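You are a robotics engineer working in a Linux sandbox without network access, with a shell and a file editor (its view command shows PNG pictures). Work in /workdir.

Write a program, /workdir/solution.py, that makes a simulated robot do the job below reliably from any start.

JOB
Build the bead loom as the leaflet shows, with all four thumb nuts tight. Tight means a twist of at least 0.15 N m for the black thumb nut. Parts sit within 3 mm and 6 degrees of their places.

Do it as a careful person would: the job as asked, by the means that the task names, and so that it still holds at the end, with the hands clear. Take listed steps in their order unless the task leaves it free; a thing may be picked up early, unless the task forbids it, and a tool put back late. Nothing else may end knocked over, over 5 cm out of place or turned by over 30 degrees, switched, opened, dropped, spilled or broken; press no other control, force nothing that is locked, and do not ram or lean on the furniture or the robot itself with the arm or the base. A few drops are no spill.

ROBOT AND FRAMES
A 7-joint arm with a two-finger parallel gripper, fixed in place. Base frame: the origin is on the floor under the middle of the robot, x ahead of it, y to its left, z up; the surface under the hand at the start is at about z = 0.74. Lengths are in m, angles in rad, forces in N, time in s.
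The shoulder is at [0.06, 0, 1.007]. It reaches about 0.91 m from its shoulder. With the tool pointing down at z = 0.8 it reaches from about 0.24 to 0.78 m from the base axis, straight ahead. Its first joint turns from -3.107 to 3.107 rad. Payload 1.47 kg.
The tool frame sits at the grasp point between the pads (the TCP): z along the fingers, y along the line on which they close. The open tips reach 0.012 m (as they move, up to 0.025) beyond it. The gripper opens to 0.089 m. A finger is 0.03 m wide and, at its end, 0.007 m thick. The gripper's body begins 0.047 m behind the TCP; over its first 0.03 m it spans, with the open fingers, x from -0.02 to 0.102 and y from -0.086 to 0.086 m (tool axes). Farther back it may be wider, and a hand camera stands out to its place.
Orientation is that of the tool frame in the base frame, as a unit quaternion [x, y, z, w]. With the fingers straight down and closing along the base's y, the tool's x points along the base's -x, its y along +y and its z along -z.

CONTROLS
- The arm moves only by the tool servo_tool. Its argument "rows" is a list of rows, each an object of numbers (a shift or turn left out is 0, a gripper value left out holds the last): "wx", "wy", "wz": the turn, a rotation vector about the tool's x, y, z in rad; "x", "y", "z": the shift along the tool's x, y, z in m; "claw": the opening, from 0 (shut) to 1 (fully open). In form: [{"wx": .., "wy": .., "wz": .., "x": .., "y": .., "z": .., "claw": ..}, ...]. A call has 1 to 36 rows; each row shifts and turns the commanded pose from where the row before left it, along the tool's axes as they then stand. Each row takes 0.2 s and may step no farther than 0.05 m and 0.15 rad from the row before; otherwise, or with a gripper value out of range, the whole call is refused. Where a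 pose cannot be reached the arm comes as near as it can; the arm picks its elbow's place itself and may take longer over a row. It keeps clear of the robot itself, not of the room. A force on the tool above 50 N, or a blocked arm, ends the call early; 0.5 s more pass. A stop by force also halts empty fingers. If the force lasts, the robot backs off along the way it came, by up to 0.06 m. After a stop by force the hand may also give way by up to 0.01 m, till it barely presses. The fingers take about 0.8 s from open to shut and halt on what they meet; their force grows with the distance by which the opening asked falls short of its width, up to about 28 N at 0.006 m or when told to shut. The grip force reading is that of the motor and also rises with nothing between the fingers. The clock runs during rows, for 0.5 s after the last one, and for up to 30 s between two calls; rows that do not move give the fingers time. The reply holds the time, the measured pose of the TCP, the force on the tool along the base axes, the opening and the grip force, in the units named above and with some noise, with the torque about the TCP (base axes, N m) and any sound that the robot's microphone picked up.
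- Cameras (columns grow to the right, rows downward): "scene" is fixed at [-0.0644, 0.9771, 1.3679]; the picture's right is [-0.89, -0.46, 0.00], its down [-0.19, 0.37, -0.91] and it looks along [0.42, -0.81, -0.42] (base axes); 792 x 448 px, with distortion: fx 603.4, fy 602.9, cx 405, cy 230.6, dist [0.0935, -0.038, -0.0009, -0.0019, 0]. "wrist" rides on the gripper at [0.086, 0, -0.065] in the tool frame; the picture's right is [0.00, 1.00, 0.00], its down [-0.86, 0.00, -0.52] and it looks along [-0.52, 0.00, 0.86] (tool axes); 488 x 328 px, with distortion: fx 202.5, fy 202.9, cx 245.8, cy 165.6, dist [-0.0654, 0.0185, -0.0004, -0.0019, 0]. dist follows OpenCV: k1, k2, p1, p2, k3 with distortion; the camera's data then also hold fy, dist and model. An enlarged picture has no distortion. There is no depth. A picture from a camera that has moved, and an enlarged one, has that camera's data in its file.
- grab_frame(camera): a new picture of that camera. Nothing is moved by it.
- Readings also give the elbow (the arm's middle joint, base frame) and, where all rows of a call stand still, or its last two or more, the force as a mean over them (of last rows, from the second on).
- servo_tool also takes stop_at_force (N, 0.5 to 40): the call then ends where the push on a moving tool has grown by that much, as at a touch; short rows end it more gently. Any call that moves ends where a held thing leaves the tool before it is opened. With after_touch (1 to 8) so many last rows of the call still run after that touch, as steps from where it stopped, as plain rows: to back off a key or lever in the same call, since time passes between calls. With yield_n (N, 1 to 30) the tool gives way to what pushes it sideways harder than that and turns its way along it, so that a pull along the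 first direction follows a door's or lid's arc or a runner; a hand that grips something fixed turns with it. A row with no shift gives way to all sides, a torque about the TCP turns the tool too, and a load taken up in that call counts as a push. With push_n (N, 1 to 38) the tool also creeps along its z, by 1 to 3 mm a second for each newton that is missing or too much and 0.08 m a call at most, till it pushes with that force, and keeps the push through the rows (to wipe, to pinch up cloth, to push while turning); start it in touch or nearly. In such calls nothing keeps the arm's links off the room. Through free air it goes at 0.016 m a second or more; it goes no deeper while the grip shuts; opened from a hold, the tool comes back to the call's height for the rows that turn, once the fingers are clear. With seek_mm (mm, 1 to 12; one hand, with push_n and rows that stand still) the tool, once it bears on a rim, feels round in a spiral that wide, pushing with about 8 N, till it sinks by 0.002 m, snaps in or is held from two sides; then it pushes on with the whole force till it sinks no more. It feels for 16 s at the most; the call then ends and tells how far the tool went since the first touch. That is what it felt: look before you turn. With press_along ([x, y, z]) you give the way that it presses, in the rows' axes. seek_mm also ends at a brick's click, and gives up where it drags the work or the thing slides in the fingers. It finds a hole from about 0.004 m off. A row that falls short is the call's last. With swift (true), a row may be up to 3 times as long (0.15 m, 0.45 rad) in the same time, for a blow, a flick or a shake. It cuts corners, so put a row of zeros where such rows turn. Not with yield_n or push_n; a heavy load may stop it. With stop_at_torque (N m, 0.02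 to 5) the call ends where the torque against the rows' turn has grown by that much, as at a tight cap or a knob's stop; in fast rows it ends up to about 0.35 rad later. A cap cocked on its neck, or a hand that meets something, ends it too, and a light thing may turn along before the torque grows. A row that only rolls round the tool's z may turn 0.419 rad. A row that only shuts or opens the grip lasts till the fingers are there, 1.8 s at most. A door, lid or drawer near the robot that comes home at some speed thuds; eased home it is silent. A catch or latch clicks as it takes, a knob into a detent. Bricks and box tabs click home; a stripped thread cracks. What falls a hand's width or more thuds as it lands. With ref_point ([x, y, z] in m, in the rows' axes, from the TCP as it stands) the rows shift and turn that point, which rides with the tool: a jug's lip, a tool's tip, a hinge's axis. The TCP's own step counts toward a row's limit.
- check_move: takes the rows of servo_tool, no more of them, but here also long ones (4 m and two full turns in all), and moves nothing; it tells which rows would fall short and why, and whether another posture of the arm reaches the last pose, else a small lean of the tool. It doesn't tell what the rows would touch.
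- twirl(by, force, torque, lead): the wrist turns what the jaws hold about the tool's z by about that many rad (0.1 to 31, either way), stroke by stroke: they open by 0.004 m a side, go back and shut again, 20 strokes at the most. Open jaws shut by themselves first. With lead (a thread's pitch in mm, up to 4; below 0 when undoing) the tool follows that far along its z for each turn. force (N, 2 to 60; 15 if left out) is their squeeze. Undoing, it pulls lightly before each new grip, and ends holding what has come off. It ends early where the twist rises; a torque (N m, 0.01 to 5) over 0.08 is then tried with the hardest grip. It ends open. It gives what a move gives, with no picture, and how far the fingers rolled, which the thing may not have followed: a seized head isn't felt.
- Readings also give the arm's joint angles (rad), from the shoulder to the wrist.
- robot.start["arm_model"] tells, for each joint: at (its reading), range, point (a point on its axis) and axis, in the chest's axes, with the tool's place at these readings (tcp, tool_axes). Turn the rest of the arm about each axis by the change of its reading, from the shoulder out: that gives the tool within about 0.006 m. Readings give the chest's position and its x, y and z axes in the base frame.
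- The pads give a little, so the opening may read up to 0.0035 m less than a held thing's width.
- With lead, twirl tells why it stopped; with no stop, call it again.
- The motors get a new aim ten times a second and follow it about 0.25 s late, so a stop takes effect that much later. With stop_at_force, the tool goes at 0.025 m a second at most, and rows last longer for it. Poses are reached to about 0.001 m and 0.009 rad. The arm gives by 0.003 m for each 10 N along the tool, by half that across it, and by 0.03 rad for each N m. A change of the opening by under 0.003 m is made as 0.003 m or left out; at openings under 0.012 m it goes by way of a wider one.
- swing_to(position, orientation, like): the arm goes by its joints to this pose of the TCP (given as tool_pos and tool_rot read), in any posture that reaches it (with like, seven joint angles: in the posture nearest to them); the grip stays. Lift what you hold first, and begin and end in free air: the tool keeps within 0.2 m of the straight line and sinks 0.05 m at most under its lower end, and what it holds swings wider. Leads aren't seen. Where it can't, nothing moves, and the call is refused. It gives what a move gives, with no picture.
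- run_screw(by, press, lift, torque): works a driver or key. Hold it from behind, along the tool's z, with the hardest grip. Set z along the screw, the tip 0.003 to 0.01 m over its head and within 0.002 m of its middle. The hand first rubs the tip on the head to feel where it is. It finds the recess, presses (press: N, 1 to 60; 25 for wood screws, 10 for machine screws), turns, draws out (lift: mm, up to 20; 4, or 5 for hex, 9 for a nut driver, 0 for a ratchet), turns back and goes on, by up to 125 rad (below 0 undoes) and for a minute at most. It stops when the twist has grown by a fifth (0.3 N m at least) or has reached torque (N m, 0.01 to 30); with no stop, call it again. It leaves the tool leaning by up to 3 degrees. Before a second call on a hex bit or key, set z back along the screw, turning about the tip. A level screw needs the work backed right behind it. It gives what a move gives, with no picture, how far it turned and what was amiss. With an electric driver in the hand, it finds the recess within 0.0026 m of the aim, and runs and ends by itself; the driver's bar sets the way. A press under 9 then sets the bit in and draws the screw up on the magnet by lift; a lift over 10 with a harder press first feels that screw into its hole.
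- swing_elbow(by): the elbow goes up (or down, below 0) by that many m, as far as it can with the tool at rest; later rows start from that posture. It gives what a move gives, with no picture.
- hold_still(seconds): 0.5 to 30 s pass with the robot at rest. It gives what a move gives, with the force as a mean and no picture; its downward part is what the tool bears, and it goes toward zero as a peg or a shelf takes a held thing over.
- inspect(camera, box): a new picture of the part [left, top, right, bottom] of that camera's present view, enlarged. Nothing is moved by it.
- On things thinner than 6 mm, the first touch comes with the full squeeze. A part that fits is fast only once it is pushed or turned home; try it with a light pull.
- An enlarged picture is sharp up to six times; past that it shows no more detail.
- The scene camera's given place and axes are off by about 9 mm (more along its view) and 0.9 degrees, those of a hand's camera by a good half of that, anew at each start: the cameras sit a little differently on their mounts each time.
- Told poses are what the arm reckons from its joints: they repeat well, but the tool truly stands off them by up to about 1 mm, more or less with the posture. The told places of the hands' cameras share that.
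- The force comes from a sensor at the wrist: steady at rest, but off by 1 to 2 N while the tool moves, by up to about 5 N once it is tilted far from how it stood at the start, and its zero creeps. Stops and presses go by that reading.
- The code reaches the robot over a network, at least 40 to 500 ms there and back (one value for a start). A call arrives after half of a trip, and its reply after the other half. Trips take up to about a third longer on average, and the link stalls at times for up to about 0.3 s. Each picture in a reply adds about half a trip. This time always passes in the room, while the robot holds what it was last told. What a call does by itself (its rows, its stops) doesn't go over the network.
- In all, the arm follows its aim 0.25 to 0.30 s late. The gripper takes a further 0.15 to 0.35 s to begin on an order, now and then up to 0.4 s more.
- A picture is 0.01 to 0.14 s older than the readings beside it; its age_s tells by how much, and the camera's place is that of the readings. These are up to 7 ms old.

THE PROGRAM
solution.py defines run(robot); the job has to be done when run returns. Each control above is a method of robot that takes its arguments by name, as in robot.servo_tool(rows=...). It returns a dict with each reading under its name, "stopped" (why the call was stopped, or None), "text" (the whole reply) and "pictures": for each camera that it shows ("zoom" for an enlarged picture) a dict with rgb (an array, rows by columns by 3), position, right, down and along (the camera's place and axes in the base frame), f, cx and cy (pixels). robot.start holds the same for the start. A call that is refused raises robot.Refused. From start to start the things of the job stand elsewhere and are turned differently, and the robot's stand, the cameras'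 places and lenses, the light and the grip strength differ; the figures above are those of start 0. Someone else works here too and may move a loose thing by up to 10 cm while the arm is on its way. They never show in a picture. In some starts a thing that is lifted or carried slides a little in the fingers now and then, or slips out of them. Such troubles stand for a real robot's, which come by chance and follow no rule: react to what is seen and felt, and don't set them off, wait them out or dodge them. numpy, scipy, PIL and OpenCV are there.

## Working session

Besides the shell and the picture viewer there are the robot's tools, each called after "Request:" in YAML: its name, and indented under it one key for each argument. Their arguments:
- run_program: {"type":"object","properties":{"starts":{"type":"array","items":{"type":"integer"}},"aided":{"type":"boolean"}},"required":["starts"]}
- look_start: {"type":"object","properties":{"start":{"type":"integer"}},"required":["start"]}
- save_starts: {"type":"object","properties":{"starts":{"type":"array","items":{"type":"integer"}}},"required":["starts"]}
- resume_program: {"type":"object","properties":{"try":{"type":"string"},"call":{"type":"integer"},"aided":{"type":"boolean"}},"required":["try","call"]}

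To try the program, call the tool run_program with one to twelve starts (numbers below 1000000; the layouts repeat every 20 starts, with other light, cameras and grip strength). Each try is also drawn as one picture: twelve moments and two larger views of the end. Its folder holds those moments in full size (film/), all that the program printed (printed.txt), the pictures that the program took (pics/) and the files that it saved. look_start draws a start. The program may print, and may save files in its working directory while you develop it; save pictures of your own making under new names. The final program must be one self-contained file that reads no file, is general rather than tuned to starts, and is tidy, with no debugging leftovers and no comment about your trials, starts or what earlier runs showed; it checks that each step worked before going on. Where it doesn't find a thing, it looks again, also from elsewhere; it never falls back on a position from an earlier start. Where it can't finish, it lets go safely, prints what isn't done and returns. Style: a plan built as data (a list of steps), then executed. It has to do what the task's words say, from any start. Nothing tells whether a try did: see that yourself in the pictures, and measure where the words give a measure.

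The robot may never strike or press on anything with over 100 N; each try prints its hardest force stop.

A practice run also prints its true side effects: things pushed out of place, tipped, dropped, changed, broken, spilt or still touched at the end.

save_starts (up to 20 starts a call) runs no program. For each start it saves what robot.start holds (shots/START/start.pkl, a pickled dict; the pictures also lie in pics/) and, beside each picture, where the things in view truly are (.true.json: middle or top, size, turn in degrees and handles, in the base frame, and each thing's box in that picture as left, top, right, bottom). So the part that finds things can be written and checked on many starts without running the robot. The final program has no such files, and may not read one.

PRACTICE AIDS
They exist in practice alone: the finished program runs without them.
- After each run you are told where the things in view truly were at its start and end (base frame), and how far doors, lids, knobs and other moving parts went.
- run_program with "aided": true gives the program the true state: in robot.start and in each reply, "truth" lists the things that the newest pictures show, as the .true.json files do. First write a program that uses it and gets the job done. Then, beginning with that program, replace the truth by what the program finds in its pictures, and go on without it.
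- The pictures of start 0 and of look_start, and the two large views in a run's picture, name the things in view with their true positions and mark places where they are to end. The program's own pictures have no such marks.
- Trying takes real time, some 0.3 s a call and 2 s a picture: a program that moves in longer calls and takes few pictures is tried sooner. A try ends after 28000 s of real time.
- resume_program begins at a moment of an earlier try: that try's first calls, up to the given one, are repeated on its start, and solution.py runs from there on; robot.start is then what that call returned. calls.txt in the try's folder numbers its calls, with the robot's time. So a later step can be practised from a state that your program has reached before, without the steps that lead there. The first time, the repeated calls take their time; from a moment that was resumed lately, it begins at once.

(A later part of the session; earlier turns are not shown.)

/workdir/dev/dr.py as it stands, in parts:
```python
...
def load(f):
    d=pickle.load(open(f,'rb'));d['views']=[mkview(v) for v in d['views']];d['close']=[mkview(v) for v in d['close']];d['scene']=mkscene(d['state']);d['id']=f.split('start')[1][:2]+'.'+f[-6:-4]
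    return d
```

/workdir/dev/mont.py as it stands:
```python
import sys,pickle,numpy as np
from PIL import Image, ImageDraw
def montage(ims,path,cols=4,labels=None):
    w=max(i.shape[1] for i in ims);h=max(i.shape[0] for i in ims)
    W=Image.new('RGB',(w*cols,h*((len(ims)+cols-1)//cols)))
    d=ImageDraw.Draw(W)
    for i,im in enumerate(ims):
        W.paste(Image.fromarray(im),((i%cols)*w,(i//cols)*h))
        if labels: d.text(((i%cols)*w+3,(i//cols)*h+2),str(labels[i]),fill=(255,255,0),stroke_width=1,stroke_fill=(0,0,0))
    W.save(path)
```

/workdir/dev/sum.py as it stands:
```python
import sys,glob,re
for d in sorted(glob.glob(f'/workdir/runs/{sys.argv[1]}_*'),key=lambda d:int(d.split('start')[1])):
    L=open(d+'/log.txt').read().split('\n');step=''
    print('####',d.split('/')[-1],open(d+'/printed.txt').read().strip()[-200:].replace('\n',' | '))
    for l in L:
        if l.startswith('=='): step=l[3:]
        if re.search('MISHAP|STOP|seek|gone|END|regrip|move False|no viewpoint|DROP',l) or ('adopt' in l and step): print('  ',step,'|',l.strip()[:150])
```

```bash
cd /workdir && python dev/sum.py 014 | cut -c1-140 | grep -v adopt | head -120
```

```text
#### 014_start52 Stopped: comb 2: the comb is not where it was | Not done: comb 2
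    | no viewpoint [0.5  0.32 0.74] 0.0 -0.25
   thumb nut 4 834.0 | regrip [-0.15 -0.25  0.07]
   white reel 1179.1 | no viewpoint [0.49 0.32 0.76] 0.0 -0.25
   comb 2 1223.4 | no viewpoint [0.5  0.32 0.74] 0.0 -0.25
   comb 2 1223.4 | MISHAP the comb is not where it was [0.76 0.14 0.78] 1298.2
   comb 2 1223.4 | MISHAP the comb is not where it was [0.76 0.14 0.78] 1348.0
   comb 2 1223.4 | MISHAP the comb is not where it was [0.76 0.14 0.78] 1398.3
   comb 2 1223.4 | MISHAP the comb is not where it was [0.76 0.14 0.78] 1448.7
   comb 2 1223.4 | MISHAP the comb is not where it was [0.76 0.14 0.78] 1499.2
   comb 2 1223.4 | MISHAP the comb is not where it was [0.76 0.14 0.78] 1548.1
   comb 2 1223.4 | MISHAP the comb is not where it was [0.76 0.14 0.78] 1596.3
   comb 2 1223.4 | MISHAP the comb is not where it was [0.76 0.14 0.78] 1646.3
   comb 2 1223.4 | MISHAP the comb is not where it was [0.76 0.14 0.78] 1694.8
   comb 2 1223.4 | END 1697.6 ['comb 2']
#### 014_start53 Stopped: pin 1: no way to take a pin | Not done: pin 1, pin 2, red reel, white reel
    | no viewpoint [0.53 0.37 0.74] 0.0 -0.25
   post 1 47.2 | seek -0.6 None 119.5
   post 3 155.1 | seek -0.7 stopped in row 4: it sank and bears again, or is held from two sides; the commanded pose is now the measured one
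   post 4 204.9 | seek -0.8 stopped in row 4: it sank and bears again, or is held from two sides; the commanded pose is now the measured one
   thumb nut 2 498.2 | MISHAP the thumb nut is not in the fingers [0.18 0.55 0.75] 509.8
   comb 2 1114.7 | seek 0.3 stopped in row 4: it sank and bears again, or is held from two sides; the commanded pose is now the measured one
   pin 1 1153.6 | MISHAP the pin is not seated [0.55 0.44 0.77] 1185.6
   pin 1 1153.6 | STOP the arm fell short [0.56 0.44 0.84] [ 0.79  0.57 -0.06  1.78  0.02  0.4   0.04] 0.008 [5.9, 6.2, 13.6]
   pin 1 1153.6 | MISHAP the arm fell short [0.56 0.44 0.84] 1238.2
   pin 1 1153.6 | STOP the arm fell short [0.55 0.44 0.87] [ 0.79  0.51 -0.07  1.77  0.01  0.51  0.05] 0.008 [0.6, -0.3, 0.0]
   pin 1 1153.6 | MISHAP the arm fell short [0.55 0.44 0.87] 1239.9
   pin 1 1153.6 | MISHAP no way to take a pin [0.41 0.48 0.74] 1261.0
   pin 1 1153.6 | gone pin [0.41 0.48 0.74]
   pin 1 1153.6 | MISHAP no way to take a pin [0.39 0.44 0.74] 1290.1
   pin 1 1153.6 | MISHAP no way to take a pin [0.39 0.44 0.74] 1314.4
   pin 1 1153.6 | gone pin [0.39 0.44 0.74]
   pin 1 1153.6 | MISHAP no way to take a pin [0.44 0.59 0.74] 1334.5
   pin 1 1153.6 | gone pin [0.44 0.59 0.74]
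   pin 1 1153.6 | MISHAP no way to take a pin [0.57 0.44 0.74] 1360.8
   pin 1 1153.6 | gone pin [0.57 0.44 0.74]
   pin 1 1153.6 | MISHAP no way to take a pin [0.66 0.29 0.76] 1387.8
   pin 1 1153.6 | END 1406.3 ['pin 1', 'pin 2', 'red reel', 'white reel']
#### 014_start54 Stopped: post 4: None | Not done: post 4, roller 1, roller 2, thumb nut 1, thumb nut 2, thumb nut 3, thumb nut 4, comb 1, c
   post 1 51.1 | seek -0.2 None 186.9
   post 3 224.5 | MISHAP the post is not in the fingers [0.33 0.18 0.81] 251.3
   post 4 310.2 | STOP stopped in row 11: the held thing left the tool; the commanded pose is now the measured one [0.46 0.18 0.86] [ 0.25  
   post 4 310.2 | MISHAP the post is not in the fingers [0.46 0.18 0.84] 325.5
   post 4 310.2 | move False cost 2.4 0.8 0.0 width 0.034 0.042 0.042
   post 4 310.2 | move False cost 1.1 0.0 0.0 width 0.034 0.048 0.042
   post 4 310.2 | move False cost 1.1 0.0 0.0 width 0.034 0.048 0.042
   post 4 310.2 | move False cost 1.1 0.0 0.0 width 0.034 0.048 0.042
   post 4 310.2 | move False cost 1.1 0.0 0.0 width 0.034 0.048 0.042
   post 4 310.2 | move False cost 1.1 0.0 0.0 width 0.034 0.048 0.042
   post 4 310.2 | move False cost 1.1 0.0 0.0 width 0.034 0.048 0.042
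   post 4 310.2 | move False cost 1.1 0.0 0.0 width 0.034 0.048 0.042
   post 4 310.2 | END 558.6 ['post 4', 'roller 1', 'roller 2', 'thumb nut 1', 'thumb nut 2', 'thumb nut 3', 'thumb nut 4', 'comb 1', 'comb 2
#### 014_start55 Stopped: pin 2: no way to take a pin | Not done: pin 2, red reel, white reel
    | no viewpoint [ 0.46 -0.02  0.74] 0.0 -0.25
   post 1 49.4 | seek -1.3 stopped in row 4: it sank and bears again, or is held from two sides; the commanded pose is now the measured one 
   post 3 138.2 | seek -0.6 stopped in row 4: it sank and bears again, or is held from two sides; the commanded pose is now the measured one
   thumb nut 2 440.2 | MISHAP the thumb nut is not in the fingers [0.37 0.34 0.75] 450.4
   thumb nut 2 440.2 | STOP stopped in row 9: the held thing left the tool; the commanded pose is now the measured one [0.47 0.19 0.86] [ 0.
   thumb nut 2 440.2 | MISHAP the thumb nut is not in the fingers [0.47 0.19 0.84] 480.3
   thumb nut 3 680.7 | regrip [-0.43  0.06 -0.84]
   comb 2 1085.6 | seek 4.7 None 1128.1
   pin 1 1133.3 | STOP stopped in row 8: the held thing left the tool; the commanded pose is now the measured one [0.55 0.22 0.88] [ 0.4   0
   pin 1 1133.3 | MISHAP the pin is not in the fingers [0.55 0.22 0.86] 1145.8
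   pin 2 1191.9 | MISHAP no way to take a pin [0.55 0.34 0.74] 1191.9
   pin 2 1191.9 | gone pin [0.55 0.34 0.74]
   pin 2 1191.9 | MISHAP no way to take a pin [0.46 0.18 0.74] 1210.3
   pin 2 1191.9 | MISHAP no way to take a pin [0.47 0.19 0.74] 1229.3
   pin 2 1191.9 | MISHAP no way to take a pin [0.47 0.19 0.74] 1246.4
   pin 2 1191.9 | MISHAP no way to take a pin [0.47 0.19 0.74] 1261.4
   pin 2 1191.9 | MISHAP no way to take a pin [0.47 0.19 0.74] 1277.8
   pin 2 1191.9 | MISHAP no way to take a pin [0.47 0.19 0.74] 1294.0
   pin 2 1191.9 | MISHAP no way to take a pin [0.47 0.19 0.74] 1309.3
   pin 2 1191.9 | MISHAP no way to take a pin [0.47 0.19 0.74] 1327.3
   pin 2 1191.9 | END 1332.3 ['pin 2', 'red reel', 'white reel']
#### 014_start56 Stopped: comb 2: the comb is not where it was | Not done: comb 2, pin 1, pin 2, red reel, white reel
    | no viewpoint [ 0.51 -0.21  0.74] 0.0 -0.25
   post 1 48.8 | seek -0.2 stopped in row 4: it sank and bears again, or is held from two sides; the commanded pose is now the measured one 
   post 3 142.4 | seek -0.1 stopped in row 4: it sank and bears again, or is held from two sides; the commanded pose is now the measured one
   roller 1 211.2 | seek 0.9 stopped in row 4: it sank and bears again, or is held from two sides; the commanded pose is now the measured on
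   roller 2 246.9 | seek -3.4 stopped in row 4: it sank and bears again, or is held from two sides; the commanded pose is now the measured o
   thumb nut 2 472.5 | MISHAP the thumb nut is not seated [ 0.57 -0.03  0.81] 658.7
   comb 1 1065.6 | seek 2.5 stopped in row 4: it sank and bears again, or is held from two sides; the commanded pose is now the measured one
   comb 1 1065.6 | MISHAP the comb is not seated [ 0.52 -0.08  0.78] 1108.1
   comb 1 1065.6 | STOP stopped in row 5: the force on the tool passed its limit at 50 N (the readings are from after the stop); the command
   comb 1 1065.6 | MISHAP stopped in row 5: the force on the tool passed its limit at 50 N (the readings are from after the stop); the comma
   comb 1 1065.6 | MISHAP no way to take a comb [ 0.68 -0.05  0.75] 1190.8
   comb 1 1065.6 | gone comb [ 0.67 -0.14  0.75]
   comb 1 1065.6 | gone comb [ 0.68 -0.05  0.75]
   comb 2 1280.8 | MISHAP no way to take a comb [ 0.66 -0.02  0.77] 1280.8
   comb 2 1280.8 | gone comb [ 0.66 -0.02  0.77]
   comb 2 1280.8 | MISHAP no way to take a comb [ 0.55 -0.04  0.74] 1300.4
   comb 2 1280.8 | MISHAP no way to take a comb [ 0.55 -0.04  0.74] 1343.0
   comb 2 1280.8 | MISHAP no way to take a comb [ 0.55 -0.04  0.74] 1377.7
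   comb 2 1280.8 | MISHAP no way to take a comb [ 0.55 -0.04  0.74] 1412.2
   comb 2 1280.8 | MISHAP no way to take a comb [ 0.55 -0.04  0.74] 1446.1
   comb 2 1280.8 | gone comb [ 0.55 -0.04  0.74]
   comb 2 1280.8 | MISHAP no way to take a comb [ 0.67 -0.14  0.75] 1478.8
   comb 2 1280.8 | gone comb [ 0.67 -0.14  0.75]
   comb 2 1280.8 | MISHAP the comb is not seated [ 0.49 -0.27  0.78] 1570.1
   comb 2 1280.8 | MISHAP the comb is not where it was [ 0.55 -0.47  0.78] 1611.7
   comb 2 1280.8 | END 1614.4 ['comb 2', 'pin 1', 'pin 2', 'red reel', 'white reel']
#### 014_start57 Stopped: comb 2: the comb is not where it was | Not done: comb 2
    | no viewpoint [ 0.42 -0.17  0.74] 0.0 -0.25
   post 1 52.5 | seek -0.3 stopped in row 4: it sank and bears again, or is held from two sides; the commanded pose is now the measured one 
   thumb nut 1 281.9 | seek 3.4 None 327.6
   thumb nut 1 281.9 | regrip [ 0.01  0.44 12.32]
   thumb nut 1 281.9 | MISHAP the thumb nut is not seated [ 0.59 -0.11  0.8 ] 341.3
   comb 1 1075.9 | seek -0.0 stopped in row 4: it sank and bears again, or is held from two sides; the commanded pose is now the measured on
   white reel 1236.9 | STOP stopped in row 14: the held thing left the tool; the commanded pose is now the measured one [ 0.41 -0.25  0.87] 
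   white reel 1236.9 | MISHAP the reel is not in the fingers [ 0.41 -0.25  0.85] 1253.6
   white reel 1236.9 | no viewpoint [ 0.43 -0.15  0.76] 0.0 -0.25
   comb 2 1324.7 | no viewpoint [ 0.44 -0.15  0.74] 0.0 -0.25
   comb 2 1324.7 | MISHAP the comb is not where it was [ 0.54 -0.4   0.77] 1408.8
   comb 2 1324.7 | MISHAP no way to take a comb [ 0.67 -0.34  0.76] 1424.6
   comb 2 1324.7 | gone comb [ 0.67 -0.34  0.76]
   comb 2 1324.7 | MISHAP the comb is not where it was [ 0.55 -0.4   0.78] 1502.0
   comb 2 1324.7 | MISHAP no way to take a comb [ 0.67 -0.34  0.75] 1515.3
   comb 2 1324.7 | gone comb [ 0.67 -0.34  0.75]
   comb 2 1324.7 | MISHAP no way to take a comb [ 0.58 -0.18  0.76] 1557.9
   comb 2 1324.7 | gone comb [ 0.58 -0.18  0.76]
```

```bash
cd /workdir && python - <<'E'
import pickle,numpy as np
np.set_printoptions(precision=2,suppress=True)
for k in range(20):
    s=pickle.load(open(f'shots/{k}/start.pkl','rb'));p=s['pictures']['scene']
    print(k,np.array(p['position']),np.array(p['along']),round(p['f']),p['rgb'].shape)
E
```

```text
0 [-0.06  0.98  1.37] [ 0.42 -0.81 -0.42] 603 (448, 792, 3)
1 [-0.45  0.37  1.2 ] [ 0.91 -0.   -0.41] 570 (448, 792, 3)
2 [-0.33  0.33  1.23] [ 0.9   0.02 -0.43] 576 (448, 792, 3)
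3 [-0.3   0.86  1.11] [ 0.82 -0.47 -0.32] 547 (448, 792, 3)
4 [-0.89  0.58  1.18] [ 0.95 -0.16 -0.26] 603 (448, 792, 3)
5 [-0.65  0.61  1.25] [ 0.91 -0.26 -0.32] 603 (448, 792, 3)
6 [-0.4   0.64  1.16] [ 0.86 -0.35 -0.38] 538 (448, 792, 3)
7 [-0.38  0.59  1.09] [ 0.88 -0.39 -0.27] 602 (448, 792, 3)
8 [-0.38  0.37  1.27] [ 0.89 -0.01 -0.45] 603 (448, 792, 3)
9 [-0.37  0.62  1.24] [ 0.85 -0.26 -0.45] 561 (448, 792, 3)
10 [-0.09  0.94  1.35] [ 0.42 -0.81 -0.41] 603 (448, 792, 3)
11 [-0.12  0.89  1.43] [ 0.48 -0.74 -0.47] 603 (448, 792, 3)
12 [-0.41  0.34  1.17] [ 0.93 -0.01 -0.36] 603 (448, 792, 3)
13 [-0.38  0.41  1.16] [ 0.94  0.01 -0.35] 603 (448, 792, 3)
14 [-0.47  0.6   1.11] [ 0.92 -0.25 -0.3 ] 583 (448, 792, 3)
15 [0.03 0.79 1.15] [ 0.45 -0.82 -0.36] 603 (448, 792, 3)
16 [0.05 0.92 1.39] [ 0.29 -0.85 -0.44] 603 (448, 792, 3)
17 [0.19 0.74 1.09] [ 0.31 -0.91 -0.26] 603 (448, 792, 3)
18 [-0.75  0.69  1.3 ] [ 0.9  -0.24 -0.37] 603 (448, 792, 3)
19 [-0.66  0.49  1.4 ] [ 0.88 -0.16 -0.44] 603 (448, 792, 3)
```

```bash
cd /workdir && cat dev/d8.py; cat dev/lib.py dev/sv.py; python - <<'E'
import pickle
for f in ('dropfound','dropref'):
    d=pickle.load(open(f'/workdir/dev/{f}.pkl','rb'));print(type(d),len(d));k=list(d)[0];print(k,d[k])
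E
```

```text
exec(open('/workdir/dev/dr.py').read())
from multiprocessing import Pool
REF=pickle.load(open('/workdir/dev/dropref.pkl','rb'))
ONLY=sys.argv[1:] 
def one(fs):
    extra=[];R={}
    for f in fs:
        d=load(f);sc=d['scene'];kind=KN[d['kind']];sc.parts+=extra
        if d['id'] not in REF: continue
        t0=time.time();th=Thing(kind,REF[d['id']]);extra.append(th)
        if ONLY and d['id'] not in ONLY and kind.name[:4] not in ONLY: continue
        area=sc.area(.008,.1);area=area[np.linalg.norm((area-d['near'])[:,:2],axis=1)<.22]
        S=sc.suspects(kind,d['views'],area);t1=time.time()
        U=[]
        for s,p in S:
            if all(norm((p.middle-q.middle)[:2])>.02 for _,q in U): U.append((s,p))
        rank=next((i for i,(s,p) in enumerate(U) if norm((p.middle-th.middle)[:2])<.025),-1)
        s,p=sc.identify(U[rank][1],d['close']) if rank>=0 else (0,th);t2=time.time()
        fl=max((u for i,u in enumerate(U) if i!=rank),key=lambda u:u[0])
        if fl[0]>.3:
            v=nearest_views(d['views'],fl[1].middle,1)[0];u=v.project(fl[1].middle).astype(int)
            im=np.pad(overlay(v,[fl[1]],2),((120,120),(120,120),(0,0)))[2*u[1]:2*u[1]+240,2*u[0]:2*u[0]+240];cv2.imwrite('/tmp/false_%s_%s_%.2f.png'%(d['id'],kind.name[:4],fl[0]),im[...,::-1])
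        m=misfit(p,th.pose);R[d['id']]=p.pose
        sc.parts.append(th);fake=Thing(kind,shifted(th.pose,np.array([.05,0,0])));fs_,_=sc.identify(fake,d['close'])
        print(d['id'],kind.name[:5],'rank',rank,'s1 %.2f'%U[rank][0],'false %.2f'%max(s for i,(s,_) in enumerate(U) if i!=rank),'| s2 %.2f false %.2f'%(s,fs_),'vs ref %.1f %.1f %.0f'%(m[0]/MM,m[1]/MM,np.degrees(m[2])),'vs truth',np.round((p.middle-d['truth']['centre'])/MM,1),'%.0fs %.0fs'%(t1-t0,t2-t1),flush=True)
    return R
groups={}
for f in DROPS: groups.setdefault(os.path.dirname(f),[]).append(f)
with Pool(2) as p: RR=p.map(one,list(groups.values()),1)
if not ONLY: pickle.dump({k:v for R in RR for k,v in R.items()},open('/workdir/dev/dropfound.pkl','wb'))
import sys,pickle,glob,time,os
sys.path.insert(0,'/workdir/dev')
from mont import montage
for _f in os.environ.get('SRC','a_geometry b_shapes b_vision b_things c_arm d_plan').split(): exec(compile(open(f'/workdir/src/{_f}.py').read(),_f,'exec'))
np.set_printoptions(precision=3,suppress=True,linewidth=170)
def overlay(v,bodies,sc=1,others=()):
    im=cv2.resize(v.rgb,None,fx=sc,fy=sc,interpolation=cv2.INTER_CUBIC)
    for b in bodies:
        P,n=v.outline(b.shape,b.pose);P=P[v.shows(P,[o for o in others if o is not b])]
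        for u in v.project(P):
            x,y=np.round((u+.5)*sc-.5).astype(int); im[y,x]=(0,255,255)
            if sc>1: im[y:y+2,x:x+2]=(0,255,255)
    return im
def truth_body(t):
    n=t['name'];x,y,z=t['centre'];a=np.radians(t['yaw']);f=t['foot_top_z'][0]
    if n=='warp roller': return Thing(ROLLER,flat(x,y,.7555,a+np.pi/2)@pose(turn=(0,np.pi/2,0)))
    s={'loom bed':BED,'loom post':POST,'red warp comb':COMB,'reel pin':PIN,'red thread reel':REEL,'white thread reel':REEL,'black thumb nut':NUT}[n]
    return Thing(s,flat(x,y,f,a))
SETS=sorted(glob.glob('/workdir/runs/00[89]*/log.pkl'))
def undist(pic):
    K=np.array([[pic['f'],0,pic['cx']],[0,pic['fy'],pic['cy']],[0,0,1]]); K2=K.copy(); K2[1,1]=pic['f']
    return dict(pic,rgb=cv2.undistort(pic['rgb'],K,np.array(pic['dist']),None,K2))
import os
os.environ.setdefault('SRC','a_geometry b_shapes b_vision b_things c_arm d_plan e_scene')
exec(open('/workdir/dev/lib.py').read())
import json
def note(*a): print(*[np.round(x,3) if isinstance(x,(float,np.floating)) else x for x in a])
def loadpic(f):
    j=json.load(open(f[:-4]+'.json'));j['rgb']=cv2.imread(f)[...,::-1].copy();return j
def survey_of(d,n=11):
    F=sorted(glob.glob(d+'/pics/*_zoom.png'));P=[loadpic(f) for f in F[:n+1]]
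    w=loadpic(d+'/pics/000_wrist.png')
    lens=pose((.086,0,-.065),np.array([[0,1,0],[-.857,0,-.515],[-.515,0,.857]]).T)
    V=[]
    for p in P[1:]:
        if abs(p['f']-P[1]['f'])>1 or abs(p['cy']-P[1]['cy'])>1: break
        v=View(p);v.screens=[Thing(Kind('hand',hand_shape(.089,False)),v.told@inv(lens))];V.append(v)
    return View(P[0]),V
def ortho(v,T,xs,ys,z):
    P=np.stack(np.meshgrid(xs,ys),-1);P=np.dstack([P,np.full(P.shape[:2],z)])*MM
    return cv2.remap(v.rgb,v.project(apply(T,P)).astype(np.float32),None,cv2.INTER_CUBIC)
<class 'dict'> 88
60.06 [[ 9.99999991e-01 -8.32433517e-05 -1.03092803e-04  4.68004076e-01]
 [ 8.32840221e-05  9.99999919e-01  3.94560603e-04  7.80098288e-02]
 [ 1.03059950e-04 -3.94569186e-04  9.99999917e-01  7.40779899e-01]
 [ 0.00000000e+00  0.00000000e+00  0.00000000e+00  1.00000000e+00]]
<class 'dict'> 88
60.06 [[ 9.91139816e-01 -1.32818418e-01 -1.06465639e-03  4.68026140e-01]
 [ 1.32822622e-01  9.91115322e-01  6.96914270e-03  7.79312195e-02]
 [ 1.29566753e-04 -7.04880526e-03  9.99975148e-01  7.40798276e-01]
 [ 0.00000000e+00  0.00000000e+00  0.00000000e+00  1.00000000e+00]]
```

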